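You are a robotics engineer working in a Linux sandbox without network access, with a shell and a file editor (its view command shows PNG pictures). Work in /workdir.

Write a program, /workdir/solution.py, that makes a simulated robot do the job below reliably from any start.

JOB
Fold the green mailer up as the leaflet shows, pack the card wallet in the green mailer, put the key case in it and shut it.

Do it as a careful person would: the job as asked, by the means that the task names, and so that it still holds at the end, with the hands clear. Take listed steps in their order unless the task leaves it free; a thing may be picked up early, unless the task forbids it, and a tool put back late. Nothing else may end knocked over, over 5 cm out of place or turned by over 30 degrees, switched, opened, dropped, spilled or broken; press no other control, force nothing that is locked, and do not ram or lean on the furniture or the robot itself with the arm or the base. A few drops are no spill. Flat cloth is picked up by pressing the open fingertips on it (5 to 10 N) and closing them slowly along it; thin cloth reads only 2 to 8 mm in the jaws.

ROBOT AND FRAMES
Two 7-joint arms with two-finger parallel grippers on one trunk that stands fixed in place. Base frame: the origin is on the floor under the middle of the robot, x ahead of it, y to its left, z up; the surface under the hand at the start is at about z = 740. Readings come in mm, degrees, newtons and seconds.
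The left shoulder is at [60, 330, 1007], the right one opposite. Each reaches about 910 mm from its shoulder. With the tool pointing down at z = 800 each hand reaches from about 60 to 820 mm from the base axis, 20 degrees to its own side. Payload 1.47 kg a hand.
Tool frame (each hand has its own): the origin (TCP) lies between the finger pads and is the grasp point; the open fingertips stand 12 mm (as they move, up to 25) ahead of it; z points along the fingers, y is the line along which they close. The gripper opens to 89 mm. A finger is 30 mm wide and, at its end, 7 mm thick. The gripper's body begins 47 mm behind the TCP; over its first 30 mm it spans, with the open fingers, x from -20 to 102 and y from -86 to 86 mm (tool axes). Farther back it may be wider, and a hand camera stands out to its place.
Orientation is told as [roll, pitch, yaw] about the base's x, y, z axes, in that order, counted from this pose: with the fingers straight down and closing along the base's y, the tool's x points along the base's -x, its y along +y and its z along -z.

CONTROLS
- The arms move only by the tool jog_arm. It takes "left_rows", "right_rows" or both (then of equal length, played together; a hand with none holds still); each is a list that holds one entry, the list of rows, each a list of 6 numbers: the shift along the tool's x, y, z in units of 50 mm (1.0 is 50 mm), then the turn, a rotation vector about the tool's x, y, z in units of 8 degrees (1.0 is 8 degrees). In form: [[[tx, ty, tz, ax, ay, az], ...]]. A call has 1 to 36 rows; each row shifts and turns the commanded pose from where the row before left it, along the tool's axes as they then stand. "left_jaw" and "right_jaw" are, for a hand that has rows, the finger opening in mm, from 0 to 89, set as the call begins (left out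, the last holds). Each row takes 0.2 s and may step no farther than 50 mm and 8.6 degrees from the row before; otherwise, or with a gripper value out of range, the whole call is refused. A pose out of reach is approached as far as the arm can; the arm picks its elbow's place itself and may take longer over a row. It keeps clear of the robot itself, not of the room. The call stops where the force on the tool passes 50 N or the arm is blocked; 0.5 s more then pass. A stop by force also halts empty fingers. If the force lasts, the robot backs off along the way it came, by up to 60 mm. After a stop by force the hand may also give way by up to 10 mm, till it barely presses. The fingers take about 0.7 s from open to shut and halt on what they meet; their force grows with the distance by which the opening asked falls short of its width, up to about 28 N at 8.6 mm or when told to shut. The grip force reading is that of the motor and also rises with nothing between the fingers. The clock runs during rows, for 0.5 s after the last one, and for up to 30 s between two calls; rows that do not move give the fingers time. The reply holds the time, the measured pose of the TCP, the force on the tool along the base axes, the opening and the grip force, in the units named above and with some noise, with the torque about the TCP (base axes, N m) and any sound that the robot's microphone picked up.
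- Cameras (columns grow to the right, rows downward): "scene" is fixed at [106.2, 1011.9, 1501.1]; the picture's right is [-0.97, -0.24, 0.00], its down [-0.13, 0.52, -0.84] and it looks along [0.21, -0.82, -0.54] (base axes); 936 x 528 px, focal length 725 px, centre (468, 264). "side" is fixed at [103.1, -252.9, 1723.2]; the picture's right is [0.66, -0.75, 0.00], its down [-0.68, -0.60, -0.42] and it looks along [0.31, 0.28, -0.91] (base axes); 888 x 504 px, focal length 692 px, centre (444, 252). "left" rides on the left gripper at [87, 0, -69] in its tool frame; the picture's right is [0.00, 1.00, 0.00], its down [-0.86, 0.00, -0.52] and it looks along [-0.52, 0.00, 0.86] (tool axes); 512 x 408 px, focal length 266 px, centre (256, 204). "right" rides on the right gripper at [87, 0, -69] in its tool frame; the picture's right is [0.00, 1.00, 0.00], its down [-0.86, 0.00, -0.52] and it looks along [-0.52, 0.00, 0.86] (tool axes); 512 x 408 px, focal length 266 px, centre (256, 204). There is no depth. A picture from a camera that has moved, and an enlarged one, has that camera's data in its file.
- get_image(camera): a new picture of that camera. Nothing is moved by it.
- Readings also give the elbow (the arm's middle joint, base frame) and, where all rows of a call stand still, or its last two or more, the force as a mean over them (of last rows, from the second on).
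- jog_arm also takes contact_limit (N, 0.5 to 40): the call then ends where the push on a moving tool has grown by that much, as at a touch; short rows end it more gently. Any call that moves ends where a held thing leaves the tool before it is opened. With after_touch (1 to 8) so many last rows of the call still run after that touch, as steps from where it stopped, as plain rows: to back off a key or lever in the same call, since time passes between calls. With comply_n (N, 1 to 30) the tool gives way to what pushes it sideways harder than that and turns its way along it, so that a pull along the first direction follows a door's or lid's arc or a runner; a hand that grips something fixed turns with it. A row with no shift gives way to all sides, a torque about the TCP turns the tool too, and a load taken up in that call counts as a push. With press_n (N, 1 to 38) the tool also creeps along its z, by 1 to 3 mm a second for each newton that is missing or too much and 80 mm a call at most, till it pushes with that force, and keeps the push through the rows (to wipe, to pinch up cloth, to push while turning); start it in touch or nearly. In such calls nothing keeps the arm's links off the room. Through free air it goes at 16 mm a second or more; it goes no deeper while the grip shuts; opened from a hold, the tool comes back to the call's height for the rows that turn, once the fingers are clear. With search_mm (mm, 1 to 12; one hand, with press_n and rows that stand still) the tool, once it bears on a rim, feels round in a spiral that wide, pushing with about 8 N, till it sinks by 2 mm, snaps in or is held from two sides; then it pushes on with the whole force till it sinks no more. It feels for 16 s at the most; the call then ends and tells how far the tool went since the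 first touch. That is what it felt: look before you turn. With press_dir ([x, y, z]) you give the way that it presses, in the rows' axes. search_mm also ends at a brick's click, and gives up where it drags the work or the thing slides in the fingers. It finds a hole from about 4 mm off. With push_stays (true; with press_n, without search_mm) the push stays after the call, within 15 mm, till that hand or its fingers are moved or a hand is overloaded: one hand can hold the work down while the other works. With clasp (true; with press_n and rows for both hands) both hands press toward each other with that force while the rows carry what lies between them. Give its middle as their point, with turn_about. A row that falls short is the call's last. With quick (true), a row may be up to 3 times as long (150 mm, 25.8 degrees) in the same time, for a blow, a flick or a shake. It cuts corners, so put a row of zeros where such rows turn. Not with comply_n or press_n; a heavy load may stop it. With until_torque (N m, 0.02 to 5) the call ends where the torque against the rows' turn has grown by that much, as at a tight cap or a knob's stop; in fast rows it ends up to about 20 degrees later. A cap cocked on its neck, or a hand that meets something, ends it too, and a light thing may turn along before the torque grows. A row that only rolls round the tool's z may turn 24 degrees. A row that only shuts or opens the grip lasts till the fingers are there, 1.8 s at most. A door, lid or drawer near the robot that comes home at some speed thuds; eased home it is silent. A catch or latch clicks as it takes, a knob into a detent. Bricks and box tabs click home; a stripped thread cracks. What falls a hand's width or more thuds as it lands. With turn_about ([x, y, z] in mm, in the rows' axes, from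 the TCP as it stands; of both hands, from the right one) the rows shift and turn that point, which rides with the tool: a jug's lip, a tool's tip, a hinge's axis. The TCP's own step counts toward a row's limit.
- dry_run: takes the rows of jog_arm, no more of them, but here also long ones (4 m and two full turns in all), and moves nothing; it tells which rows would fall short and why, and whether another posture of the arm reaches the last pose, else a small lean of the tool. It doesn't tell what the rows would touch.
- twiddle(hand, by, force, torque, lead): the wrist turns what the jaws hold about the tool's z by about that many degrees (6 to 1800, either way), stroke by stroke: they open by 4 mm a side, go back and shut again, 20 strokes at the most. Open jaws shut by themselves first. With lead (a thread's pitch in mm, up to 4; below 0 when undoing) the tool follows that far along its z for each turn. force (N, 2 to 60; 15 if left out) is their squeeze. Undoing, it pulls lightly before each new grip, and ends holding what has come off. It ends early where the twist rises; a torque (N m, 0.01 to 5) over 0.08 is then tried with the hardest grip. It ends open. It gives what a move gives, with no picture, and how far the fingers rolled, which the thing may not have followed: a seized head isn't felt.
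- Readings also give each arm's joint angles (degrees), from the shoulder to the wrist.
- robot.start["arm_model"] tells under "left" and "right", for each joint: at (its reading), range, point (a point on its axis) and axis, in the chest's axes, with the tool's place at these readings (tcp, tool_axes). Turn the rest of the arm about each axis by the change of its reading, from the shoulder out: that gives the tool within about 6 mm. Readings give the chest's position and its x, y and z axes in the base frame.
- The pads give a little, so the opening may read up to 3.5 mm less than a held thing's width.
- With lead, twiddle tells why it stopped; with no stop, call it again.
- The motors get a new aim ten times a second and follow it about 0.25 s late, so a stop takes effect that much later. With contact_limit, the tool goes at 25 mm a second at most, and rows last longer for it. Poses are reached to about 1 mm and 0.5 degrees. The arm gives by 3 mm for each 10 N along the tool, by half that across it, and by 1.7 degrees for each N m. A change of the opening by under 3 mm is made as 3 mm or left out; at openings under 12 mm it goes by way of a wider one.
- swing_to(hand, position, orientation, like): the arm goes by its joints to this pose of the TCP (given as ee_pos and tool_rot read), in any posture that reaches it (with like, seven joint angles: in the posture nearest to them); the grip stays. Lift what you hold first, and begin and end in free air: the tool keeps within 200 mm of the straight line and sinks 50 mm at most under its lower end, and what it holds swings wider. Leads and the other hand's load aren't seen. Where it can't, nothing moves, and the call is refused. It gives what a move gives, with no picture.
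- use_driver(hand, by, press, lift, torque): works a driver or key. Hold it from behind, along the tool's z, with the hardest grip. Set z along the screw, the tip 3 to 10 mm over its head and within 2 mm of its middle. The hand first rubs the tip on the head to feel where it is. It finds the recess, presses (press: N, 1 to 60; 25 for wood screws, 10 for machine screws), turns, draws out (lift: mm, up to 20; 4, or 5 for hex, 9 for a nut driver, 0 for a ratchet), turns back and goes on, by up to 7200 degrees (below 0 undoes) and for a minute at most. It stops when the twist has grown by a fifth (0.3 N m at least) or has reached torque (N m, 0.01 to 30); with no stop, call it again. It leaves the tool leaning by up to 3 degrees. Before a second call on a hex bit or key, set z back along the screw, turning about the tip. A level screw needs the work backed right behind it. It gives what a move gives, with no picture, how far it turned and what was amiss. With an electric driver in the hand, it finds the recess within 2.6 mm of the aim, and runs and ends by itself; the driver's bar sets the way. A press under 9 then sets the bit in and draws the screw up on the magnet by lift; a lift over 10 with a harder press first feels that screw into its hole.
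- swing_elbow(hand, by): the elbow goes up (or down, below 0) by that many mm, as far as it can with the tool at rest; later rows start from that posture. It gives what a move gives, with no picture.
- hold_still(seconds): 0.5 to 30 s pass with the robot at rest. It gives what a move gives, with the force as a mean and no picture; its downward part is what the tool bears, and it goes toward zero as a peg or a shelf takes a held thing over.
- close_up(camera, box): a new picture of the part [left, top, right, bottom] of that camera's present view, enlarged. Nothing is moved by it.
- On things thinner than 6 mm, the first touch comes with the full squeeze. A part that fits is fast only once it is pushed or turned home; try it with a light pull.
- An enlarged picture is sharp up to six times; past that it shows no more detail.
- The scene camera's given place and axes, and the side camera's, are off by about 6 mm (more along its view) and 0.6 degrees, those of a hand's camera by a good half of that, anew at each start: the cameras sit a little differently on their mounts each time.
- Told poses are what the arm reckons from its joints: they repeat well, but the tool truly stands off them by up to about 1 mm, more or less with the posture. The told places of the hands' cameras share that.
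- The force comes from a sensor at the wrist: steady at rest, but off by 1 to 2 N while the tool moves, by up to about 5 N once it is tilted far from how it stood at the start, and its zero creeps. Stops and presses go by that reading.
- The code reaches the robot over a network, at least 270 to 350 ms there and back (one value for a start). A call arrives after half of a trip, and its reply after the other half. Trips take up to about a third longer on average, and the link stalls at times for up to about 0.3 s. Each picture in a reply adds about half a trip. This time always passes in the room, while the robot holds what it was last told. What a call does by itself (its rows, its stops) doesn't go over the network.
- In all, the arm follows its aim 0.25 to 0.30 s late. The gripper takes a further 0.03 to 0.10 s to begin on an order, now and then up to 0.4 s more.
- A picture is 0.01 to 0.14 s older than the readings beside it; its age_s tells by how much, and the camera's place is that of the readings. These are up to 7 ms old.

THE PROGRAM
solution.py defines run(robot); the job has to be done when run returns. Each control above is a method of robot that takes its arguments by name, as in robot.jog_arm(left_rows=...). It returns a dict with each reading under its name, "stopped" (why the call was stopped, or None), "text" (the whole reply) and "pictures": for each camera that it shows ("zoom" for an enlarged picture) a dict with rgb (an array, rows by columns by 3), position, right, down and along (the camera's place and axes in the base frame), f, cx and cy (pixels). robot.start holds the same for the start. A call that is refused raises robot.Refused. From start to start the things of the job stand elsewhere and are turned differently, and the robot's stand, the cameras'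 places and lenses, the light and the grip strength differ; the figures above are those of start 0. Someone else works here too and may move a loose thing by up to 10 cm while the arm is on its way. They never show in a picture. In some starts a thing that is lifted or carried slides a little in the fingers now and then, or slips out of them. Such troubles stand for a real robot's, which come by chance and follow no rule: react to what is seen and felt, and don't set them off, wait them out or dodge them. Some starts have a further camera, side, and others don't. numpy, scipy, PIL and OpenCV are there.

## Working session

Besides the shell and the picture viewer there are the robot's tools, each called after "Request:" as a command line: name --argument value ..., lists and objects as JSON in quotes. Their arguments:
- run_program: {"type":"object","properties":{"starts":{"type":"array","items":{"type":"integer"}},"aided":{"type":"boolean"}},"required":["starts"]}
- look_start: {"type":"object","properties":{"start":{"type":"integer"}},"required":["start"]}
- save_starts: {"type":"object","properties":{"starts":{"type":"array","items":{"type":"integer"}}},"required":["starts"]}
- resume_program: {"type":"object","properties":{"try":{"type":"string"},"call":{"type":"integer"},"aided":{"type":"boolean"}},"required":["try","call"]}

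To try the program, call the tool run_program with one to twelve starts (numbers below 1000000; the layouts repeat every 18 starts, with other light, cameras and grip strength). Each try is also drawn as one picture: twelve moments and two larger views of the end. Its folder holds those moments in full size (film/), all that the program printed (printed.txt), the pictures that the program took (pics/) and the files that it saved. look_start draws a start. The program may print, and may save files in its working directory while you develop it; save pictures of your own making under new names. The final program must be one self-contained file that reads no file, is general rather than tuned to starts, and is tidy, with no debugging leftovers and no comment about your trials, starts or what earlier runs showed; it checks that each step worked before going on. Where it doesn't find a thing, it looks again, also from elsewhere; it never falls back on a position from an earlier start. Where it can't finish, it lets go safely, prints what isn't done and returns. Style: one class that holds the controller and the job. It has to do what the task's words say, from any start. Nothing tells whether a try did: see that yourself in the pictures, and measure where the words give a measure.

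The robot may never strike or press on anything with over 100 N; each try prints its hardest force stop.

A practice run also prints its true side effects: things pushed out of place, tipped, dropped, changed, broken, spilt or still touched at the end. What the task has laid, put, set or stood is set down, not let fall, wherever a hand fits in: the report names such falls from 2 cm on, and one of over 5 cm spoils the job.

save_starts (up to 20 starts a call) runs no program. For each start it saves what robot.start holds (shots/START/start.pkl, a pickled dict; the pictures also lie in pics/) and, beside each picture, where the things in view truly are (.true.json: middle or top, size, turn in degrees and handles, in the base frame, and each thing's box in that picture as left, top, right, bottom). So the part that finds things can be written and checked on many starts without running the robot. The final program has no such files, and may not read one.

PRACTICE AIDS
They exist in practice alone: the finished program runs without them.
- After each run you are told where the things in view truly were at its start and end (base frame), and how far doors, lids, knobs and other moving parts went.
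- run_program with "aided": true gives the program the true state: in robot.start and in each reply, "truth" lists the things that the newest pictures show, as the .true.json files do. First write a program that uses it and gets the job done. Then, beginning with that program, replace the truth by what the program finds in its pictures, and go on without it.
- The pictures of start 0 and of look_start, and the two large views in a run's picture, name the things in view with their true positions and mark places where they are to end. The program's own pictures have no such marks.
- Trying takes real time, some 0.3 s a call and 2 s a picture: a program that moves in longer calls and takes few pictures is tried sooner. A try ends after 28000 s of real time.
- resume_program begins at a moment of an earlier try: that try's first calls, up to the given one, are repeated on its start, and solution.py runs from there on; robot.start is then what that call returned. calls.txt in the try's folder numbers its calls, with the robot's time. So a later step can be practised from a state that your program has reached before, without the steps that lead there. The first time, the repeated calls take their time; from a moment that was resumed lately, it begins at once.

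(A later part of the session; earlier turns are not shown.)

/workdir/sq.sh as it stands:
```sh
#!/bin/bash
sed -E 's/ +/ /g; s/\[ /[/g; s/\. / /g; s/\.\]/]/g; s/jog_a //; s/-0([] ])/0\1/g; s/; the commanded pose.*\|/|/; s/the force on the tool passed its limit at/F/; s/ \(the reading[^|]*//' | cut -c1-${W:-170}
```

```bash
cd /workdir && for d in runs/057* runs/061* runs/064*; do echo "== $d"; grep -v "MOVED [ltp]" $d/log.txt | grep -A3 "shut_lid" | grep -v SWIVEL | cut -c1-230 | tail -5; done
```

```text
== runs/057_start19
== runs/057_start20
##  shut_lid ({1: 'left', -1: 'right'},)
   posture right 10 [ 87.   -9.2 -61.4 109.4  -8.4  75.2 119.8]
   posture left 10 [ 82.1  -6.5 -57.1 108.6  -5.6  74.9 114.8]
461 swing t1244 l[-21.6 152.7 275.5]F[ 0. -1.  0.]w22 |
== runs/057_start24
##  shut_lid ({1: 'left', -1: 'right'},)
   posture right 11 [ 79.1  -3.3 -54.  107.1  -2.8  74.9 114.1]
   posture left 10 [ 87.1 -10.9 -62.5 109.9 -10.   75.4 119.4]
491 swing t1342 l[-17.6 153.7 275.9]F[ 0. -0.  0.]w22 |
== runs/057_start25
##  shut_lid ({1: 'left', -1: 'right'},)
   posture right 11 [-93.6   7.  117.6 108.3  -6.4  75.  112.6]
   posture left 11 [ 87.2  -5.7 -62.4 107.8  -5.2  74.9 119.7]
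510 swing t1496 l[-17.6 155.3 276.2]F[-1.  1. -0.]w22 |
== runs/057_start30
##  shut_lid ({1: 'left', -1: 'right'},)
   posture right 10 [ 86.   -9.3 -62.7 109.2  -8.6  75.3 119.1]
   posture left 11 [ 78.3  -1.1 -54.1 105.6  -0.9  75.  111.2]
410 swing t1176 l[-22.7 153.  275.9]F[-0.  0. -0.]w22 |
== runs/057_start33
##  shut_lid ({1: 'left', -1: 'right'},)
   posture right 14 [-71.8 -22.1  74.4 108.4  21.7  78.6  82. ]
   posture left 12 [ 77.9   5.4 -53.3 101.    4.4  75.8 118.6]
414 swing t1225 r[-23.8 152.7 277. ]F[-0. -0.  0.]w50 |
== runs/057_start36
##  shut_lid ({1: 'left', -1: 'right'},)
   posture right 13 [ 84.6  -7.5 -62.5 108.5  -6.9  75.1 114.3]
   posture left 11 [ 77.5   0.1 -53.8 104.9   0.1  75.1 113.5]
410 swing t1200 r[-19.9 154.7 277.9]F[ 0. -0.  0.]w50 |
== runs/061_start37
== runs/061_start39
##  shut_lid ({1: 'left', -1: 'right'},)
   posture right 12 [-91.5  13.7 115.1 110.4 -12.8  75.9 123.3]
   posture left 12 [ 72.2   0.9 -47.1 104.2   0.7  75.2 109.2]
419 swing t1218 l[-24.8 151.7 275.7]F[-1.  0.  1.]w22 |
== runs/061_start40
##  shut_lid ({1: 'left', -1: 'right'},)
   posture right 12 [ 79.    0.7 -53.9 104.5   0.5  75.2 120.2]
   posture left 14 [-68.7 -22.3  73.8 108.7  21.8  78.7  84.2]
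421 swing t1188 l[-24.7 152.1 276.1]F[ 1. -0.  0.]w22 |
== runs/061_start41
##  shut_lid ({1: 'left', -1: 'right'},)
   posture right 12 [ 66.3   6.4 -41.6  99.2   4.4  76.1 109.6]
   posture left 13 [-74.5 -24.2  75.3 108.   23.8  79.4  89. ]
477 swing t1367 l[-16.2 155.2 276.1]F[-1.  1. -1.]w22 |
== runs/061_start44
== runs/061_start45
##  shut_lid ({1: 'left', -1: 'right'},)
   posture right 14 [-73.7 -24.3  74.6 108.3  23.8  79.5  86. ]
   posture left 12 [ 69.4   5.9 -44.6  99.8   4.2  76.  113. ]
451 swing t1310 r[-19.1 154.5 278.5]F[ 0.  0. -0.]w50 |
== runs/061_start46
##  shut_lid ({1: 'left', -1: 'right'},)
   posture right 11 [ 81.2   0.8 -58.1 104.4   0.7  75.2 118.8]
   posture left 12 [ 86.6  -4.9 -65.7 107.   -4.7  75.  106.2]
455 swing t1286 l[-25.2 151.9 275.8]F[-1. -0.  1.]w22 |
== runs/061_start47
##  shut_lid ({1: 'left', -1: 'right'},)
   posture right 10 [ 84.7  -3.5 -61.4 106.8  -3.2  75.  120.3]
   posture left 11 [ 83.9  -3.2 -61.7 106.6  -2.9  75.  106.8]
454 swing t1296 l[-25.6 152.2 275.9]F[-1. -0.  0.]w22 |
== runs/061_start50
== runs/061_start52
== runs/061_start53
##  shut_lid ({1: 'left', -1: 'right'},)
   posture right 10 [ 79.1  -0.9 -57.5 105.5  -0.8  75.  113.9]
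   posture left 11 [ 79.1  -1.2 -58.  105.6  -1.   75.  109.3]
460 swing t1320 l[-21.6 152.9 276.2]F[ 0.  1. -0.]w22 |
== runs/064_start44
##  shut_lid ({1: 'left', -1: 'right'},)
   posture right 11 [ 80.   -1.8 -59.2 105.9  -1.6  75.  106.4]
   posture left 14 [ 91.5  -0.6 -69.3 105.1  -0.6  75.1 117.1]
405 swing t1206 l[-14.8 155.1 275.7]F[ 1. -0.  1.]w22 |
== runs/064_start50
== runs/064_start52
--
##  shut_lid ({1: 'left', -1: 'right'},)
   posture right 10 [ 77.4  -3.2 -53.  105.4   3.9  91.4 113. ]
   posture left 11 [ 87.7  -9.2 -63.  107.6  -0.8  91.1 117.5]
479 swing t1411 l[-18.6 153.7 275.9]F[-1.  1.  0.]w22 |
== runs/064_start54
##  shut_lid ({1: 'left', -1: 'right'},)
   posture right 14 [ 90.8 -13.5 -65.2 110.2 -12.6  75.9 118.6]
   posture left 11 [ 82.   -3.7 -56.3 107.2  -3.2  74.9 117.4]
435 swing t1303 r[-20.6 153.4 277.9]F[ 0. -0.  0.]w50 |
== runs/064_start56
##  shut_lid ({1: 'left', -1: 'right'},)
   posture right 11 [ 83.5  -4.7 -60.1 107.5  -4.3  74.9 114.3]
   posture left 11 [ 88.   -5.3 -64.1 107.4  -4.9  75.  115.6]
411 swing t1212 l[-19.1 153.4 275.4]F[-0. -1. -0.]w22 |
== runs/064_start57
--
##  shut_lid ({1: 'left', -1: 'right'},)
   posture right 10 [ 74.4  -1.6 -54.8 104.4   5.9  91.1 115.8]
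   posture left 10 [ 66.7   3.1 -45.5 100.6   6.2  93.  103.8]
465 swing t1433 l[-26.  151.6 275.8]F[-0. -0. -1.]w22 |
== runs/064_start60
--
##  shut_lid ({1: 'left', -1: 'right'},)
   posture right 11 [ 82.4  -6.7 -55.5 107.7   3.5  89.7 123.7]
   posture left 15 [-62.7 -21.3  71.1 107.9  19.6  96.2  87. ]
483 swing t1446 l[-26.1 151.4 276.4]F[ 0. -1. -0.]w22 |
== runs/064_start62
##  shut_lid ({1: 'left', -1: 'right'},)
   posture right 11 [ 78.2   0.8 -55.9 104.4   0.7  75.2 116.4]
   posture left 11 [ 86.9  -3.4 -66.2 106.4  -3.2  75.  107.3]
552 swing t1588 l[-23.6 152.3 276.1]F[-0.  0. -0.]w22 |
== runs/064_start63
--
##  shut_lid ({1: 'left', -1: 'right'},)
   posture right 14 [-70.  -19.2  73.5 106.7  16.9  95.6  83.5]
   posture left 13 [ 73.2   5.2 -48.1  99.3  12.   91.5 119.2]
455 swing t1327 l[-14.7 155.7 276.9]F[0. 2. 1.]w43 |
== runs/064_start65
##  shut_lid ({1: 'left', -1: 'right'},)
   posture right 10 [ 73.9   0.3 -53.  104.7   0.3  75.1 106.1]
   posture left 10 [ 78.4  -0.9 -57.4 105.5  -0.8  75.  116. ]
423 swing t1228 l[-15.1 155.3 276.3]F[-0. -0.  0.]w22 |
== runs/064_start66
##  shut_lid ({1: 'left', -1: 'right'},)
   posture right 12 [ 89.9 -13.9 -63.3 110.8 -12.8  75.9 119.5]
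   posture left 11 [ 83.7  -6.5 -57.  108.7  -5.7  74.9 119.3]
403 swing t1200 r[-21.1 153.5 277.4]F[ 1. -0.  0.]w50 |
== runs/064_start69
##  shut_lid ({1: 'left', -1: 'right'},)
   posture right 13 [-66.5 -24.9  68.7 111.2  23.5  79.2  86.1]
   posture left 12 [ 76.4   1.6 -49.5 103.7   1.3  75.3 116.2]
438 swing t1262 r[-19.2 154.1 278.1]F[0. 1. 1.]w50 |
```

```bash
cd /workdir && for d in runs/057* runs/061* runs/064*; do echo "== $d"; awk '/^##/{s=($2=="shut_lid")} s&&/^== look/' $d/log.txt | sed -E 's/ +/ /g' | grep -oE "@[0-9]+|err\[[^]]*\]| (B|L|T|F|lw|rw|lt|rt)-?[0-9/-]+|share.*" | tr '\n' ' ' | sed 's/@/\n   @/g' ; echo; done | grep -v '^$'
```

```text
== runs/057_start19
== runs/057_start20
   @486 err[-2.1 -2.2 -0.1]  F90  B90/91  L94/91  T86/88  lw91  lt90/92  rw90  rt90 share0.64 
== runs/057_start24
   @516 err[-2.2 -1.1 0.5]  F90  B90/91  L90  T90/88  lw89  lt90  rw90  rt90/77 share0.55 
== runs/057_start25
   @535 err[-3. 0.2 0.2]  F90  B90/91  L89/91  T90/88  lw89  lt90  rw91  rt90/88 share0.56 
== runs/057_start30
   @435 err[-1.3 -1.5 -0.3]  F90  B90/91  L90/91  T87  lw92  lt90/92  rw90  rt90 share0.65 
== runs/057_start33
   @439 err[-0.8 -0.6 0.2]  F90  B90/91  L87/91  T88  lw90/92  lt90  rw92  rt90 share0.71 
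== runs/057_start36
   @435 err[-1.7 0.3 -0.3]  F90  B90/91  L90  T87  lw89/91  lt90  rw89/91  rt90 share0.67 
== runs/061_start37
== runs/061_start39
   @444 err[-2.8 -0.2 0.1]  F90  B90/91  L94/91  T89  lw89  lt90/86  rw92/90  rt90 share0.58 
== runs/061_start40
   @446 err[-1.2 0.2 -0.1]  F90  B90/91  L90  T92/88  lw92  lt90/88  rw88/90  rt90 share0.67 
== runs/061_start41
   @502 err[-2.1 0.1 0.2]  F90  B90/91  L87/91  T90/88  lw88  lt90/92  rw91  rt90/85 share0.74 
== runs/061_start44
== runs/061_start45
   @476 err[-1.7 0.9 -0. ]  F90  B90/91  L89/91  T89  lw87/89  lt90/86  rw90  rt90/92 share0.76 
== runs/061_start46
   @480 err[-1.3 1.9 -0.4]  F90  B90/91  L88/91  T87  lw90  lt90/84  rw89/91  rt90/92 share0.66 
== runs/061_start47
   @479 err[-1.4 -0.8 -0.6]  F90  B90/91  L88/91  T87  lw90  lt90/87  rw89  rt90/88 share0.58 
== runs/061_start50
== runs/061_start52
== runs/061_start53
   @485 err[-1.9 0.7 -0.4]  F90  B90/91  L88/91  T90  lw88  lt90/81  rw90  rt90/92 share0.61 
== runs/064_start44
   @430 err[-0.9 -1.4 -0.2]  F90  B90/91  L89/91  T87  lw89  lt90/92  rw90  rt90/86 share0.75 
== runs/064_start50
== runs/064_start52
   @478 err[-1.3 -0.5 0.5]  F90  B90/91  L82/91  T92/88  lw89  lt90  rw88/91  rt90 share0.69 
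   @504 err[-0.9 -0.8 0.5]  F90  B90/91  L87/92  T91/88  lw89  lt90  rw88/91  rt90 share0.70 
== runs/064_start54
   @460 err[-1.9 0.4 -0.3]  F90  B90/91  L92  T87/88  lw90  lt90  rw93  rt90 share0.69 
== runs/064_start56
   @436 err[-1.6 -0.6 0.8]  F90  B90/91  L88/91  T88  lw89  lt90/92  rw89/90  rt90/88 share0.59 
== runs/064_start57
   @464 err[-2. 0.8 -0.7]  F90  B90/91  L86/91  T89  lw90  lt90/86  rw86/89  rt90/93 share0.66 
   @490 err[-1.6 0.7 -0.7]  F90  B90/91  L97/92  T90/88  lw90  lt90/86  rw86/89  rt90/93 share0.63 
== runs/064_start60
   @430 err[-0.8 0.5 -0.5]  F90  B90/91  L83/91  T91/88  lw89/91  lt90/88  rw87/90  rt90/93 share0.55 
   @456 err[-0.5 0.4 -0.5]  F90  B90  L83/92  T91/88  lw89/91  lt90/88  rw87/90  rt90/93 share0.57 
   @482 err[-0.5 1.5 -0.5]  F90  B90  L84/92  T91/88  lw89/91  lt90/88  rw87/90  rt90/93 share0.58 
   @508 err[-0.7 0.5 -0.5]  F90  B90  L83/92  T91/88  lw89/91  lt90/88  rw87/90  rt90/93 share0.58 
== runs/064_start62
   @577 err[-0.6 0.1 0.2]  F90  B90  L91  T87/88  lw91  lt90/81  rw90/92  rt90/92 share0.75 
== runs/064_start63
   @454 err[-1.6 -0.6 0.7]  F90  B90/91  L83/91  T90/88  lw87/90  lt90  rw92  rt90/86 share0.61 
   @480 err[-2. -1.1 0.6]  F90  B90/91  L87/92  T90/88  lw87/90  lt90  rw92  rt90/86 share0.59 
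== runs/064_start65
   @448 err[-1.5 -1.1 0.8]  F90  B90/91  L89/91  T89  lw88  lt90/92  rw90  rt90/86 share0.75 
== runs/064_start66
   @428 err[-1.3 -0.2 0.3]  F90  B90/91  L90  T89  lw90  lt90  rw91  rt90 share0.68 
== runs/064_start69
   @463 err[-1.3 0.5 -0.4]  F90  B90/91  L93/91  T90/88  lw90  lt90  rw89  rt90 share0.67 
```

```bash
cd /workdir && grep -n "PRINT" runs/064_start56/log.txt; n=$(grep -n "PRINT" runs/064_start56/log.txt | head -1 | cut -d: -f1); sed -n "$((n-22)),$((n+16))p" runs/064_start56/log.txt | grep -v "MOVED [ltp]" | W=260 ./sq.sh
```

```text
374:PRINT on the way up: out of reach
376:PRINT on the way up: out of reach
378:PRINT on the way up: out of reach
529:PRINT done: the mailer is folded, packed and shut
297 get_i t0 |
 spot card wallet left None
298 get_i t0 |
 spot card wallet right [283 298 748] y158 p0 err[-7 1 0] 2
## stroke ([1], [90, -90], (90, -90))
 posture left 56 [-93.8 78.7 144.8 140.5 -37.3 110.9 -48.7]
 posture left 18 [-89.5 42.5 134 127.9 150.8 -85.2 123.9]
 posture left 18 [-86.6 44.7 133.5 128.3 149.3 -86.6 -53.2]
 posture left 50 [-106.1 70.9 146.6 141.9 -32.3 103.3 121.7]
299 swing t868 l[-147 304.6 276 ]F[0 -1 -1]w0 |
300 t870 l[-146.8 304.6 82.5]F[0 -1 -1]w78 |
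301 get_i t0 |
 spot card wallet left [291.5 297.7 748 ] y157 p0 err[1.5 0.7 0 ] 1
302 t874 l[-138.8 303 12.4]F[0 -1 0]w78 |
303 t877 l[-138.5 303 6.8]F[0 -1 2]w53 |
 MOVED card wallet [150 -297 20] to [441 -1 768] 2.0
304 t884 l[-0.4 0.8 26.9]F[0 -1 -1]w53 |
 MOVED card wallet [0 0 -16] to [441 -1 752] 2.0
305 t886 l[0.1 0.4 10.7]F[0 -1 0]w53 STOP stopped in row 11 (left hand): the force on the tool changed by as much as was asked; the |
306 t888 l[0.4 0.8 13.9]F[0 -1 0]w64 |
307 t890 l[-0.2 0.9 93.5]F[0 -1 -1]w64 |
308 t892 l[0 1.3 105.9]F[0 -1 0]w64 TXT left hand out of reach, approached as far as the arm can: row 2 (row 2: the arm would meet the other arm; short by 24.0 mm and 0.0 degrees) |
PRINT on the way up: out of reach
309 t893 l[-0.1 1.2 105.7]F[0 -1 0]w64 TXT left hand out of reach, approached as far as the arm can: row 2 (row 2: the arm would meet the other arm; short by 31.0 mm and 0.0 degrees) |
PRINT on the way up: out of reach
310 t894 l[-0.1 1.2 105.8]F[0 -1 -1]w64 TXT left hand out of reach, approached as far as the arm can: row 2 (row 2: the arm would meet the other arm; short by 32.0 mm and 0.0 degrees) |
PRINT on the way up: out of reach
 MOVED card wallet [7 0 0] to [450 -1 751] 0.0
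311 swing t902 l[12.8 143.1 316.3]F[0 -2 0]w64 | box[9 1]-2
312 swing t903 r[0.8 -140.3 312.9]F[0 0 0]w25 | box[9 1]-2
313 hold_ t904 | box[9 1]-2
314 close t0 | box[9 1]-2
315 close t0 | box[9 1]-2
== look @315: [450.5 -1 0.3] err[0.5 -1 0.3] F90 B90 L-37 lfe93/90 lbe87/90 lw-4/-6 lo89 lt90/92 li90/87 rfe86/90 rbe88 rw-3/-1 ro88/90 rt90/88 ri90 share0.72
316 get_i t0 |
317 get_i t0 |
 spot/locate card wallet [441.4 -0.9 740 ] [448.4 -3.7 751.5] y0 p0 err[-1.6 -2.7 0.5] 0
318 get_i t0 |
 spot key case left [310.7 -267.5 748 ] y106 p0 err[3.7 -9.5 0 ] 2
```

```bash
cd /workdir && python3 rolls.py 064_start62 061_start53 053_start4 064_start44 | cut -c1-220; grep -n "^##" runs/064_start62/log.txt | sed -n 10,32p | cut -c1-100
```

```text
053/4 roll l o0: F88B86 e92,90 |98/32 w48 f-1,3 |98/42 w48 f-1,2 |98/50 w38 f-2,1 |98/61 w28 f-2,1 |80/100 w10 f-0,1**
053/4 roll r o0: F88B86 e90,88 |99/31 w48 f-1,2 |99/41 w48 f-2,0 |99/50 w38 f-2,-0 |99/61 w27 f-2,-1 |72/108 w9 f-2,1
053/4 clic r o90: f19.**
061/53 roll l o0: F88B83 e89,89 |86/45 w51 f-1,4 |86/65 w48 f1,3 |86/65 w38 f-1,-0 |86/74 w28 f-1,-1 |69/109 w9 f-2,-0
061/53 clic l o90: f19.**
061/53 roll r o0: F88B88 e88,90 |99/29 w48 f0,2 |99/40 w48 f-0,1 |99/49 w38 f-1,0 |99/60 w28 f-1,-0 |79/102 w9 f-1,-0**
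061/53 clic r o90:
064/44 roll l o0: F87B83 e91,90 |88/42 w48 f0,2 |88/49 w48 f-1,0 |88/62 w37 f1,-0 |88/70 w28 f0,-0 |70/109 w10 f1,1
064/44 clic l o90: f18.**
064/44 roll r o0: F87B87 e89,89 |99/28 w48 f-0,1 |99/40 w48 f-1,1 |99/52 w36 f1,1 |99/61 w28 f1,-0 |72/109 w9 f1,4
064/44 clic r o90: f18.**
064/62 roll l o0: F88B84 e92,91 |92/37 w51 f-1,4 |92/54 w52 f2,6 |92/67 w44 f-0,3 |92/67 w44 f-4,3 |92/67 w42 f-7,6
064/62 roll l o51: F91B86 e89,91 |65/69 w48 f3,3 |74/64 w48 f2,2 |74/74 w39 f0,-0 |82/78 w28 f1,0 |71/110 w9 f2,1
064/62 clic l o89:
064/62 roll l o52: F90B85 e89,86 |62/72 w48 f1,0 |62/75 w48 f1,0 |62/86 w39 f0,-0 |68/93 w27 f1,-0 |71/108 w12 f-0,-0
064/62 clic l o89:
064/62 clic l o89:
064/62 clic l o89:
064/62 roll r o0: F86B82 e90,88 |89/32 w53 f3,7 |91/47 w55 f4,8 |93/68 w46 f2,5 |93/68 w46 f-3,3 |93/68 w46 f-9,2
064/62 roll r o51: F86B82 e90,89 |79/52 w48 f1,1 |83/56 w49 f3,1 |86/63 w38 f3,-0 |92/66 w29 f2,-0 |71/109 w10 f3,2
064/62 clic r o89: f21.**
200:##  fold_ear ([-1], [-1])
220:##  fold_ear ([-1], [1])
239:##  roll_side ([1],)
275:##  roll_side ([1],)
310:##  click_side ([1],)
323:##  free_side ([1],)
337:##  roll_side ([1],)
373:##  click_side ([1],)
386:##  click_side ([1],)
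399:##  free_side ([1],)
413:##  click_side ([1],)
431:##  roll_side ([-1],)
464:##  roll_side ([-1],)
496:##  click_side ([-1],)
515:##  stroke ([1], [-90], (90, -90))
540:##  stroke ([-1], [90, -90], (90, -90))
566:##  stand_lid ({1: 'left', -1: 'right'},)
584:##  fold_wing ([-1],)
605:##  fold_wing ([1],)
627:##  fold_tuck ({1: 'left', -1: 'right'},)
650:##  shut_lid ({1: 'left', -1: 'right'},)
```

```bash
cd /workdir && sed -n 236,430p runs/064_start62/log.txt | grep -vE "MOVED [ltp]|close t0|get_i t0|posture|swing|hold_" | W=200 ./sq.sh
```

```text
== look @205: [443 -1.3 -1.4] err[1 -0.3 -0.4] F79 B75 L-31 lfe91 lbe90 rfe89 rbe87/88 share0.88
## roll_side ([1],)
208 t678 r[0.5 -86.5 176.3]F[0 0 0]w44 |
209 t680 r[0.9 -87.1 20.3]F[0 0 0]w44 |
210 t682 r[1 -87.1 19.7]F[0 0 0]w3 |
211 t685 r[2.1 -86 7.8]F[-2 -1 11]w3 | B89 F92
212 t686 r[1.3 -86.6 7.7]F[1 1 2]w3 |
213 t688 r[1.1 -87.1 6.5]F[0 0 0]w14 | rbe88 B84 F88
214 t691 r[1 -87.1 6.7]F[0 0 0]w3 |
 MOVED mailer [0 -1 40]
215 t694 r[0.5 -87.5 36.3]F[0 0 0]w3 |
216 t695 l[-8.5 238.6 110.2]F[0 0 0]w0 |
217 t698 l[-7.5 199.6 24.7]F[0 0 0]w0 |
 MOVED mailer [0 1 -39]
218 t702 l[-7.2 192.9 30.7]F[0 0 -1]w0 r[1.1 -86.6 6.9]F[0 0 2]w3 | li7 lt8 lo19
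219 t706 l[-7.7 107.6 83.5]F[0 0 0]w0 | li5 lt6 lo80
220 t708 l[-6.4 124.5 66.9]F[0 0 0]w48 |
221 t715 l[-6.9 71.1 32.3]F[1 -1 4]w51 | li37 lt92 lo90
222 t717 l[-5.6 71.1 16.8]F[0 2 6]w52 | li54
223 t719 l[-6.5 75 16.1]F[1 0 3]w44 | li67
224 t721 l[-6.6 77.7 16.3]F[1 -4 3]w44 | rbe89 lfe89
225 t722 l[-6.6 80.3 17.4]F[1 -6 4]w43 | box[-2 4]0
226 t724 l[-6.9 82.3 18.5]F[1 -8 6]w42 | box[-2 6]0
227 t726 l[-6.9 82.4 18.5]F[1 -7 6]w42 | box[-2 6]0
228 t729 l[-6.3 80.6 20.5]F[0 -1 4]w40 | box[-1 4]0
229 t730 l[-14 89.8 60.1]F[0 0 0]w24 STOP stopped in row 3 (left hand): the held thing left the tool| rbe89 li50 lt70 lo81 rfe90
230 t731 l[-18 87.4 83.2]F[0 0 0]w24 | li42 lt58 lo55
231 t733 r[0.9 -87.7 5.9]F[0 0 0]w24 |
232 t736 l[-18.9 159.8 275.2]F[0 -1 0]w24 r[2.7 -160.8 275.1]F[0 0 0]w24 | li40 lt55 lo51
== look @237: [442.8 -1.6 -1.4] err[0.8 -0.6 -0.4] F84/88 B82 L-29/-31 lfe91/89 lbe90/88 lo53 lt45/55 li45/40 rfe89 rbe87/88 share0.68
## roll_side ([1],)
240 t755 r[1.2 -87.3 176.9]F[0 1 0]w44 |
241 t757 r[1.5 -87.6 21 ]F[0 0 0]w44 |
242 t759 r[1 -87.2 20.4]F[0 0 0]w3 |
243 t762 r[3.1 -85.9 13.1]F[-7 -5 24]w3 | B91 F93
244 t763 r[2.8 -85.9 12.6]F[-2 -1 11]w3 |
245 t765 r[2.8 -86 12.4]F[0 0 0]w14 | rbe88 B84 F88
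246 t768 r[2.8 -86 12.7]F[0 0 0]w3 | rbe90
 MOVED mailer [-1 -1 34]
247 t770 r[1.7 -87.4 36.1]F[0 0 0]w3 |
248 t772 l[-7.7 238.1 110.1]F[0 -1 0]w0 |
249 t775 l[-8.2 199 24.4]F[0 -1 0]w0 |
 MOVED mailer [0 0 -35]
250 t779 l[-7.3 191.2 31.6]F[0 0 0]w0 r[2.3 -86.2 10.3]F[-3 -1 10]w3 | B86 F91
251 t783 l[-7.7 106.3 83.3]F[0 0 0]w0 |
252 t785 l[-7.1 123.5 67 ]F[0 0 0]w48 |
253 t791 l[-6.8 73.1 31.2]F[1 3 3]w48 | li69 lt65 lo85
254 t793 l[-7.2 70 13.9]F[0 2 2]w48 | li64 lt74 lo89
255 t795 l[-7.9 74.2 13.9]F[1 0 0]w39 | li74
256 t796 l[-7.9 79.7 13.5]F[1 1 0]w28 | li78 lt82
257 t799 l[-7.7 83.8 13.9]F[1 -2 0]w20 | li87
258 t801 l[-7.6 87.2 14 ]F[1 -2 0]w14 | li104 lt71
259 t803 l[-8 88.9 13.7]F[1 2 1]w9 | li110
260 t805 l[-8 87.6 13.6]F[0 0 0]w24 |
261 t806 l[-18 87.6 82.1]F[0 0 0]w24 |
262 t809 r[2.4 -86.5 9.3]F[0 0 0]w24 | rbe88
263 t812 l[-18.7 160 276.2]F[0 0 0]w24 r[2.5 -161 272.2]F[0 0 0]w24 |
== look @268: [443.4 -1.2 -1.2] err[0.4 -0.2 -0.2] F87/92 B86 L-29/-31 lfe91/90 lbe90 lo89 lt68/69 li68/109 rfe89 rbe87/88 share0.81
## click_side ([1],)
270 t828 l[-8.1 86.4 176.2]F[0 0 0]w0 |
271 t830 l[-7.9 86.5 70.1]F[0 0 0]w0 |
272 t834 l[-7.4 85.5 63.5]F[-8 5 24]w0 |
273 t835 l[-8 86.7 70.6]F[0 0 0]w0 |
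274 t838 l[-9.4 160.8 276.2]F[0 -1 0]w0 |
== look @279: [443.5 -1.3 -1.2] err[0.5 -0.3 -0.2] F87/92 B86 L-29/-31 lfe91/90 lbe90 lo90 lt90/70 li90/109 rfe89 rbe87/88 share0.80
## free_side ([1],)
281 t855 l[0.8 57.1 177.9]F[0 0 0]w50 |
282 t857 l[0.9 57.8 23.1]F[0 0 0]w50 |
283 t859 l[0.8 57.9 29.2]F[0 0 0]w76 |
284 t861 l[0.8 57.8 33 ]F[0 -1 1]w86 | B82 li84 lt63 lo88 F86 box[-2 8]0
285 t867 l[0.8 57.7 23.6]F[0 -1 1]w50 | li83 box[-3 14]0
286 t870 l[-1.2 159.7 277.9]F[0 0 0]w50 | lbe86 li62 lt52 lo52 box[-3 18]0
== look @291: [442.1 16.8 -1.4] err[1.1 -0.2 -0.4] F87 B86/82 L-37/-31 lfe91/90 lbe90/86 lw-6/-1 lo51 lt52 li62 rfe89 rbe87 rw-5/-1 share0.71
## roll_side ([1],)
294 t893 r[1.7 -86.5 176.9]F[0 0 0]w44 |
295 t895 r[1.9 -86.9 20.6]F[0 0 0]w44 |
296 t897 r[1.7 -87 19.8]F[0 0 1]w3 | rbe90
297 t900 r[3.4 -85.4 13 ]F[-6 -5 21]w3 | B89 F93
298 t901 r[3.4 -85.3 12.7]F[-2 -2 11]w3 |
299 t904 r[3.3 -85.5 12.4]F[0 0 0]w14 | rbe88 B84 F88
300 t906 r[3.3 -85.5 12.7]F[0 0 0]w3 | rbe90
 MOVED mailer [-2 -1 35]
301 t908 r[2.3 -87.3 36.9]F[0 0 0]w3 |
302 t910 l[-8.7 238.1 110 ]F[0 0 0]w0 |
303 t914 l[-8.4 199.4 24.8]F[0 0 0]w0 |
 MOVED mailer [0 0 -36]
304 t917 l[-8.1 192 31.2]F[0 0 0]w0 r[3.3 -85.9 11.1]F[-3 -1 10]w3 | B85 F90
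305 t921 l[-8.2 106.8 83 ]F[0 0 0]w0 |
306 t923 l[-7.2 124.1 66.4]F[0 0 0]w48 |
307 t929 l[-7.6 73.1 30.2]F[-1 1 0]w48 | lbe89 li72 lt62 lo86
308 t931 l[-7.5 70.4 13.4]F[0 1 0]w48 | li75 lo89
309 t933 l[-7.7 74.9 13.2]F[0 0 0]w39 | li86
310 t935 l[-7.7 80 13 ]F[1 1 0]w27 | li93 lt68
311 t937 l[-7.9 84.1 13 ]F[0 0 0]w20 STOP stopped in row 4 (left hand): the held thing left the tool| li98 lt71
312 t938 l[-7.8 84.2 14 ]F[0 -1 0]w20 |
313 t940 l[-7.7 87.9 13.9]F[1 0 0]w12 | li108
314 t942 l[-7.9 88.2 13.9]F[0 1 0]w9 | li110
315 t944 l[-7.2 87.4 13.7]F[0 0 0]w24 |
316 t945 l[-18.2 87.9 83.3]F[0 0 0]w24 |
317 t947 r[3.5 -86.8 9.5]F[0 0 0]w24 | rbe88
318 t950 l[-19.8 160.3 275.1]F[0 0 0]w24 r[5 -160.2 275.3]F[0 0 0]w24 |
== look @323: [443.9 17 -1.6] err[0.9 -1 -0.6] F90/91 B90/87 L-35/-31 lfe91/90 lbe90 lw-4/-1 lo90 lt90/70 li90/109 rfe89 rbe87/88 rw-4/-1 share0.79
## click_side ([1],)
325 t967 l[-24.1 86.3 175.8]F[0 0 0]w0 |
326 t969 l[-23.9 87.4 70.2]F[0 0 0]w0 |
327 t973 l[-23.9 86 63.4]F[-8 5 28]w0 | B84 F89
328 t974 l[-24.6 87.3 70.5]F[0 0 0]w0 |
329 t977 l[-26.5 158.6 276.2]F[0 0 0]w0 |
== look @334: [447.1 17.1 -2.7] err[4.1 0.1 -1.7] F90 B90/84 L-37/-31 lfe91/90 lbe90 lo90 lt90/70 li90/109 rfe89 rbe87/88 rw-9/-1 share0.63
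## click_side ([1],)
336 t991 l[15.9 86.6 175 ]F[0 0 0]w0 | box[-4 0]2
337 t992 l[16.7 86.5 70 ]F[0 0 0]w0 | box[-4 0]2
338 t996 l[16.6 85.3 63.1]F[-10 5 29]w0 | box[-4 0]2
339 t997 l[16.1 87.3 69.3]F[0 0 0]w0 | box[-4 0]2
340 t1001 l[13.2 159.5 276.4]F[0 0 0]w0 | box[-4 0]2
== look @345: [446.9 17.1 -2.6] err[3.9 0.1 -1.6] F90 B90/84 L-37/-31 lfe91/90 lbe90 lo90 lt90/70 li90/109 rfe89 rbe87/88 rw-8/-1 share0.67
## free_side ([1],)
347 t1018 l[0.2 59.3 178.2]F[0 0 0]w50 | box[-4 0]2
348 t1021 l[0.2 59.2 24 ]F[0 0 0]w50 | box[-4 0]2
349 t1023 l[-0.3 59.9 29.6]F[0 0 0]w76 | box[-4 0]2
350 t1024 l[-0.3 59.9 32.7]F[0 0 0]w85 | B82 F86
351 t1026 l[-0.3 59.9 23.6]F[0 0 0]w50 |
352 t1030 l[-5.4 158.8 277.9]F[0 0 0]w50 |
== look @357: [446 17.8 -2.4] err[1 -0.2 -0.4] F90/86 B90/82 L-41/-31 lfe91/90 lbe90 lw-10/-1 lo90 lt90/70 li90/109 rfe89 rbe87/88 rw-10/-1 share0.58
## click_side ([1],)
359 t1048 l[-7.9 86.6 175.9]F[0 0 0]w0 |
360 t1049 l[-8.4 87.3 69.8]F[0 0 0]w0 |
361 t1054 l[-7.7 85.5 63.1]F[-12 5 32]w0 |
362 t1055 l[-8.3 87.2 70.5]F[0 0 0]w0 |
363 t1057 l[-11.4 160.5 275.4]F[0 0 0]w0 |
== look @368: [446.7 17.5 -2.5] err[0.7 -0.5 -0.5] F90/86 B90/82 L-41/-31 lfe91/90 lbe90 lw-11/-1 lo89 lt90/70 li90/108 rfe89 rbe87/88 rw-9/-1 share0.58
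PRINT the left wall stands, but not both of its tabs were heard to click
 spot card wallet left [590.6 237.6 748 ] y137 p0 err[1.6 0.6 0 ] 0
 spot key case left [338.3 -270.3 748 ] y150 p0 err[-0.7 -0.3 0 ] -0
```

```bash
cd /workdir && ls runs/064_start62/pics | head -30 | tr '\n' ' '; ls runs/064_start62/pics | wc -l; ls runs/064_start62/film; sed -n 431,464p runs/064_start62/log.txt | grep -vE "MOVED [ltp]|close t0|get_i t0|posture|swing|hold_" | W=200 ./sq.sh; grep -n "grip_force" runs/064_start62/calls.txt | head -3; sed -n 220,226p runs/064_start62/calls.txt | cut -c1-300
```

```text
000_left.json 000_left.png 000_right.json 000_right.png 000_scene.json 000_scene.png 000_side.json 000_side.png 006_left.json 006_left.png 007_right.json 007_right.png 013_left.json 013_left.png 014_right.json 014_right.png 036_zoom.json 036_zoom.png 037_zoom.json 037_zoom.png 063_zoom.json 063_zoom.png 064_zoom.json 064_zoom.png 065_left.json 065_left.png 066_left.json 066_left.png 087_zoom.json 087_zoom.png 172
00_0s.png
01_50s.png
02_93s.png
03_177s.png
04_278s.png
05_386s.png
06_594s.png
07_772s.png
08_958s.png
09_1185s.png
10_1389s.png
11_1659s.png
## roll_side ([-1],)
373 t1078 l[-0.4 -87.2 176.1]F[0 0 0]w44 |
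374 t1080 l[-0.3 -88 19.8]F[0 0 0]w44 |
375 t1081 l[0.1 -87.6 7.5]F[0 0 0]w44 |
376 t1083 l[0 -87.8 6.1]F[0 0 0]w9 | li110
 MOVED mailer [0 0 40]
377 t1086 l[-0.3 -87.7 35.2]F[0 0 0]w9 |
378 t1088 r[-7.9 237.9 109.3]F[1 0 0]w0 |
379 t1091 r[-7.9 198 24.2]F[1 0 0]w0 |
 MOVED mailer [1 0 -39]
380 t1094 l[0 -87.9 6.1]F[0 0 2]w9 r[-7.6 191.8 30.9]F[1 1 -1]w0 | ri7 rt8 ro18
381 t1098 r[-7.5 106.5 83.3]F[1 1 0]w0 | ri5 rt6 ro80
382 t1100 r[-6.5 123.6 66.7]F[1 1 0]w48 |
383 t1107 r[-5.5 71 33.4]F[0 3 7]w53 | rbe92 ri32 rt89 ro90
384 t1109 r[-5.4 70.3 17.7]F[1 4 8]w55 | ri47 rt91
385 t1111 r[-6 74.6 16.7]F[2 2 5]w46 | rbe89 ri68 rt93
386 t1113 r[-6.5 77.3 16.9]F[2 -3 3]w46 | box[-3 2]-0
387 t1114 r[-7.2 79.8 17.2]F[2 -7 1]w46 | box[-2 5]-0
388 t1116 r[-7.8 81.2 18 ]F[2 -9 1]w46 | box[-3 6]-0
389 t1118 r[-7.7 81.3 18.1]F[2 -9 2]w46 | box[-3 6]-0
390 t1126 r[-6.1 77.2 19.3]F[1 -2 -1]w45 |
391 t1127 r[-15 87 64.3]F[0 0 1]w24 STOP stopped in row 3 (right hand): the held thing left the tool| ri43 rt63 ro78
392 t1128 r[-18.4 88.6 83 ]F[0 0 0]w24 | ri41 rt58 ro55
393 t1130 l[0.5 -88.8 5.2]F[0 0 0]w24 | li105
394 t1133 l[-2.5 -160.6 275.2]F[0 0 0]w24 r[-15.2 160.3 276.1]F[0 0 0]w24 | ri39 rt55
== look @399: [446.4 17.9 -2.6] err[0.4 -1.1 -0.6] F90/86 B90/85 L-38/-31 lfe91/90 lbe90 lw-7/-1 lo89 lt90/74 li90/105 rfe89 rbe87/88 rw-6/-1 ro54/51 rt45/55 ri45/39 share0.55
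## roll_side ([-1],)
220 707.7 s jog_arm
221 714.6 s jog_arm
222 717.0 s jog_arm
223 718.8 s jog_arm
224 720.6 s jog_arm
225 722.3 s jog_arm
226 724.0 s jog_arm
```

```bash
cd /workdir && python3 rolls.py 057 061 064 | grep roll | cut -c1-200
```

```text
057/19 roll r o0: F88B86 e92,88 |99/30 w48 f-0,1 |99/42 w48 f0,1 |99/49 w38 f-1,-0 |99/59 w28 f-1,-1 |70/110 w9 f0,4
057/19 roll l o0: F88B86 e91,90 |99/29 w48 f-0,2 |99/40 w48 f-1,1 |99/49 w38 f-1,0 |99/60 w28 f-1,0 |71/108 w9 f-0,4
057/20 roll l o0: F90B85 e93,89 |97/33 w48 f-0,2 |97/41 w49 f-1,1 |97/52 w37 f-0,-1 |97/62 w28 f0,-1 |70/110 w9 f0,3
057/20 roll r o0: F90B87 e91,89 |99/28 w48 f-0,2 |99/39 w49 f-0,1 |99/50 w38 f2,-0 |99/59 w28 f1,-0 |70/108 w9 f2,4
057/24 roll r o0: F87B92 e90,89 |69/25 w53 f7,12 |69/27 w54 f8,11 |72/33 w46 f4,6 |73/33 w43 f-0,6 |84/26 w38 f-2,10
057/24 roll r o51: F88B83 e90,89 |95/34 w48 f-1,1 |95/44 w48 f0,2 |95/52 w37 f0,0 |95/60 w28 f-1,-0 |71/110 w9 f1,5
057/24 roll l o1: F88B84 e91,89 |91/41 w48 f-1,3 |91/51 w48 f-1,2 |91/59 w38 f-2,1 |91/69 w28 f-2,0 |70/110 w9 f-3,2
057/25 roll r o0: F88B83 e91,88 |92/39 w48 f-1,1 |92/49 w48 f-1,1 |92/56 w38 f-2,-0 |92/65 w28 f-2,-0 |72/110 w9 f-1,3
057/25 roll l o0: F88B87 e90,88 |99/29 w48 f1,2 |99/40 w48 f0,-0 |99/49 w38 f-0,-0 |99/60 w28 f0,-0 |72/108 w9 f1,3
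057/30 roll l o0: F88B84 e92,90 |92/39 w48 f-0,2 |92/48 w48 f-1,1 |92/55 w38 f-1,0 |92/65 w28 f-1,-0 |70/110 w9 f1,4
057/30 roll r o0: F88B87 e89,89 |99/27 w48 f0,2 |99/39 w48 f-0,1 |99/50 w37 f1,-0 |99/59 w28 f0,-1 |72/108 w9 f1,4
057/33 roll r o0: F88B84 e90,89 |94/38 w48 f-0,2 |94/46 w48 f-1,1 |94/55 w38 f-1,1 |94/64 w28 f-1,0 |79/100 w10 f1,0**
057/33 roll l o0: F88B88 e92,88 |99/30 w48 f-1,2 |99/41 w48 f-2,1 |99/51 w36 f-2,0 |99/60 w28 f-3,-0 |71/109 w9 f-1,3
057/36 roll r o0: F88B86 e92,88 |98/32 w48 f-1,2 |98/42 w48 f-2,1 |98/53 w37 f-1,-0 |98/62 w28 f-1,0 |72/108 w9 f-0,3
057/36 roll l o0: F88B88 e91,90 |99/30 w48 f-0,2 |99/42 w48 f-0,1 |99/50 w37 f-1,-0 |99/59 w28 f-1,-0 |72/108 w9 f0,3
061/37 roll r o0: F88B86 e89,91 |97/35 w50 f0,4 |97/43 w48 f-0,1 |97/53 w38 f1,0 |97/61 w28 f0,0 |71/109 w10 f0,3
061/37 roll l o1: F88B87 e91,88 |100/31 w50 f-1,4 |96/44 w48 f1,3 |98/52 w36 f-2,-0 |98/62 w27 f-3,0** |81/99 w10 f-1,0
061/39 roll l o0: F88B85 e91,87 |91/39 w48 f-0,2 |91/47 w48 f-1,1 |91/57 w38 f-1,0 |91/66 w28 f-1,0 |70/109 w9 f0,3
061/39 roll r o1: F88B87 e90,88 |99/28 w48 f-0,2 |99/40 w48 f-1,1 |99/49 w38 f-2,-0 |99/59 w28 f-2,-0 |72/108 w9 f1,3
061/40 roll l o0: F88B86 e91,90 |96/33 w48 f-1,2 |96/44 w48 f-1,1 |96/52 w38 f-2,-0 |96/62 w28 f-1,-0 |71/110 w9 f-0,3
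061/40 roll r o1: F88B88 e90,87 |99/30 w48 f-1,2 |99/39 w48 f-0,1 |99/49 w39 f-0,-0 |99/59 w28 f-0,-0 |70/110 w10 f-0,4
061/41 roll r o0: F88B84 e90,89 |88/33 w51 f2,7 |88/53 w52 f5,9 |88/75 w46 f1,5 |88/75 w46 f-2,2 |88/75 w46 f-6,2
061/41 roll r o51: F88B84 e90,89 |73/58 w48 f1,1 |76/62 w49 f3,2 |80/70 w38 f3,0 |84/74 w29 f2,0 |72/108 w9 f3,1
061/41 roll l o1: F88B87 e90,89 |100/32 w50 f-1,3 |100/44 w48 f1,2 |100/51 w38 f-1,-1 |100/62 w27 f0,-0 |72/108 w9 f1,2
061/44 roll l o0: F88B84 e92,91 |84/42 w51 f1,5 |84/60 w52 f3,6 |84/83 w46 f1,3 |84/84 w46 f-2,1 |84/84 w46 f-6,-0
061/44 roll l o52: F88B84 e90,89 |65/68 w48 f1,0 |68/70 w48 f1,1 |72/79 w37 f2,-0 |77/83 w27 f1,-1 |70/108 w9 f2,-0
061/44 roll r o0: F88B86 e89,89 |99/29 w48 f-0,2 |99/39 w48 f-1,1 |99/50 w38 f-0,-0 |99/61 w28 f0,-0 |69/109 w9 f2,3
061/45 roll l o0: F88B84 e90,86 |88/32 w52 f-0,5 |91/40 w54 f3,8 |91/71 w47 f-0,5 |91/71 w47 f-2,4 |91/71 w46 f-3,4
061/45 roll l o51: F88B84 e90,86 |68/66 w48 f-0,1 |77/64 w48 f0,1 |82/69 w38 f-1,-0 |87/73 w28 f-2,0 |70/110 w9 f-2,1
061/45 roll r o1: F88B87 e90,89 |99/28 w48 f-0,2 |99/40 w48 f0,1 |99/50 w39 f1,0 |99/60 w28 f2,0 |71/110 w9 f1,3
061/46 roll l o0: F88B83 e89,89 |88/32 w52 f3,8 |88/55 w52 f5,8 |88/74 w46 f1,5 |88/74 w46 f-2,2 |88/74 w46 f-7,3
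061/46 roll l o51: F88B83 e89,89 |74/58 w48 f1,1 |77/62 w48 f3,1 |81/69 w37 f3,0 |83/76 w28 f3,-0 |70/110 w9 f4,1
061/46 roll r o1: F88B87 e90,90 |99/30 w48 f-1,3 |99/41 w48 f-2,1 |99/50 w38 f-2,1 |99/61 w27 f-1,1 |70/110 w9 f-1,4
061/47 roll l o0: F88B84 e90,90 |89/29 w52 f1,7 |89/48 w54 f5,9 |89/73 w47 f2,6 |89/73 w47 f-1,3 |89/73 w47 f-6,2
061/47 roll l o51: F88B84 e90,90 |69/65 w48 f0,1 |77/63 w48 f0,0 |82/69 w38 f0,0 |87/72 w28 f-1,-0 |70/110 w9 f-0,1
061/47 roll r o1: F88B87 e90,89 |99/30 w47 f0,2 |99/41 w48 f-1,1 |99/50 w38 f-1,0 |99/59 w28 f-2,0 |70/109 w9 f-0,3
061/52 roll r o0: F88B81 e90,89 |77/41 w52 f3,8 |77/57 w53 f6,10 |75/95 w45 f2,7 |73/100 w45 f-1,5 |73/106 w44 f-5,3
061/52 roll r o51: F88B83 e90,88 |51/83 w48 f0,0 |54/83 w49 f0,1 |54/94 w38 f0,-0 |62/99 w27 f1,-0 |69/111 w9 f2,0
061/52 roll r o51: F88B83 e90,88 |48/87 w48 f0,0 |53/85 w48 f0,1 |53/96 w38 f0,-0 |61/100 w26 f1,0 |67/113 w9 f0,0
061/52 roll r o52: F88B83 e90,88 |52/82 w48 f0,1 |52/84 w48 f1,1 |54/96 w38 f2,-0 |60/100 w28 f1,0 |66/113 w9 f2,-0
061/53 roll l o0: F88B83 e89,89 |86/45 w51 f-1,4 |86/65 w48 f1,3 |86/65 w38 f-1,-0 |86/74 w28 f-1,-1 |69/109 w9 f-2,-0
061/53 roll r o0: F88B88 e88,90 |99/29 w48 f0,2 |99/40 w48 f-0,1 |99/49 w38 f-1,0 |99/60 w28 f-1,-0 |79/102 w9 f-1,-0**
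064/44 roll l o0: F87B83 e91,90 |88/42 w48 f0,2 |88/49 w48 f-1,0 |88/62 w37 f1,-0 |88/70 w28 f0,-0 |70/109 w10 f1,1
064/44 roll r o0: F87B87 e89,89 |99/28 w48 f-0,1 |99/40 w48 f-1,1 |99/52 w36 f1,1 |99/61 w28 f1,-0 |72/109 w9 f1,4
064/52 roll r o0: F87B84 e93,90 |93/39 w48 f-1,2 |93/49 w48 f-1,1 |93/57 w38 f-2,1 |93/67 w27 f-2,0 |70/109 w9 f-1,3
064/52 roll l o0: F87B87 e90,90 |99/28 w48 f-0,2 |99/39 w49 f-0,1 |99/50 w37 f-0,0 |99/59 w28 f0,0 |81/99 w9 f2,-0**
064/54 roll r o0: F88B86 e90,90 |99/29 w48 f-0,2 |99/40 w48 f-1,0 |99/50 w37 f0,0 |99/60 w28 f0,1 |70/106 w13 f-1,3
064/54 roll l o0: F88B86 e89,89 |99/30 w48 f-1,2 |99/40 w48 f-2,1 |99/49 w38 f-2,0 |99/60 w27 f-2,1 |70/108 w9 f-1,3
064/56 roll r o0: F88B86 e88,89 |98/35 w49 f-0,3 |98/43 w48 f-0,1 |98/50 w38 f-1,-0 |98/61 w27 f-1,-0 |71/110 w9 f-1,3
064/56 roll l o0: F88B88 e90,88 |99/29 w47 f-1,2 |99/40 w48 f0,2 |99/50 w38 f-1,-1 |99/61 w27 f0,-1 |71/110 w9 f1,1
064/57 roll l o0: F88B84 e89,89 |94/38 w48 f-1,1 |94/48 w48 f-1,1 |94/56 w36 f-1,-1 |94/65 w28 f-2,-0 |70/110 w9 f-1,3
064/57 roll r o0: F88B87 e89,88 |99/28 w48 f-1,2 |99/38 w48 f-2,1 |99/49 w38 f-2,0 |99/59 w28 f-1,0** |81/99 w9 f0,-0
064/60 roll l o0: F88B84 e88,90 |95/35 w48 f-0,2 |95/46 w48 f-1,1 |95/53 w38 f-2,0 |95/62 w28 f-2,-0 |70/110 w9 f-0,4
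064/60 roll r o0: F88B88 e91,90 |99/30 w48 f0,2 |99/42 w48 f-0,1 |99/49 w38 f-1,0 |99/59 w28 f-2,0 |72/108 w9 f-1,3
064/62 roll l o0: F88B84 e92,91 |92/37 w51 f-1,4 |92/54 w52 f2,6 |92/67 w44 f-0,3 |92/67 w44 f-4,3 |92/67 w42 f-7,6
064/62 roll l o51: F91B86 e89,91 |65/69 w48 f3,3 |74/64 w48 f2,2 |74/74 w39 f0,-0 |82/78 w28 f1,0 |71/110 w9 f2,1
064/62 roll l o52: F90B85 e89,86 |62/72 w48 f1,0 |62/75 w48 f1,0 |62/86 w39 f0,-0 |68/93 w27 f1,-0 |71/108 w12 f-0,-0
064/62 roll r o0: F86B82 e90,88 |89/32 w53 f3,7 |91/47 w55 f4,8 |93/68 w46 f2,5 |93/68 w46 f-3,3 |93/68 w46 f-9,2
064/62 roll r o51: F86B82 e90,89 |79/52 w48 f1,1 |83/56 w49 f3,1 |86/63 w38 f3,-0 |92/66 w29 f2,-0 |71/109 w10 f3,2
064/63 roll l o0: F88B83 e93,88 |90/43 w48 f0,2 |90/50 w48 f-0,1 |90/60 w38 f-0,1 |90/69 w28 f-0,1 |70/110 w9 f0,4
064/63 roll r o0: F88B86 e89,88 |99/28 w48 f-1,2 |99/39 w49 f-1,1 |99/50 w37 f-1,0 |99/59 w28 f-1,0 |70/109 w10 f0,3
064/65 roll r o0: F88B84 e90,90 |91/40 w48 f-1,3 |91/49 w48 f-2,2 |91/58 w38 f-2,1 |91/67 w28 f-2,1 |70/110 w9 f-1,5
064/65 roll l o0: F88B87 e91,88 |99/30 w49 f-1,2 |99/42 w48 f-1,1 |99/51 w38 f-1,1 |99/60 w28 f-3,0 |69/109 w9 f-2,3
064/66 roll l o0: F88B86 e92,90 |99/29 w48 f-0,2 |99/40 w48 f0,2 |99/49 w38 f0,-1 |99/60 w28 f0,-1 |70/109 w9 f2,4
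064/66 roll r o0: F88B86 e90,91 |99/31 w48 f-1,2 |99/43 w48 f-1,1 |99/51 w39 f-2,0 |99/60 w28 f-3,-0 |79/101 w9 f-1,-1**
064/69 roll r o0: F88B85 e91,89 |98/31 w49 f-0,2 |98/41 w49 f-0,1 |98/50 w38 f-0,1 |98/60 w28 f-1,1 |70/110 w9 f2,4
064/69 roll l o0: F88B85 e90,89 |99/29 w48 f-0,2 |99/40 w48 f0,0 |99/50 w37 f1,-1 |99/59 w28 f-0,-0** |81/98 w10 f0,-1
```

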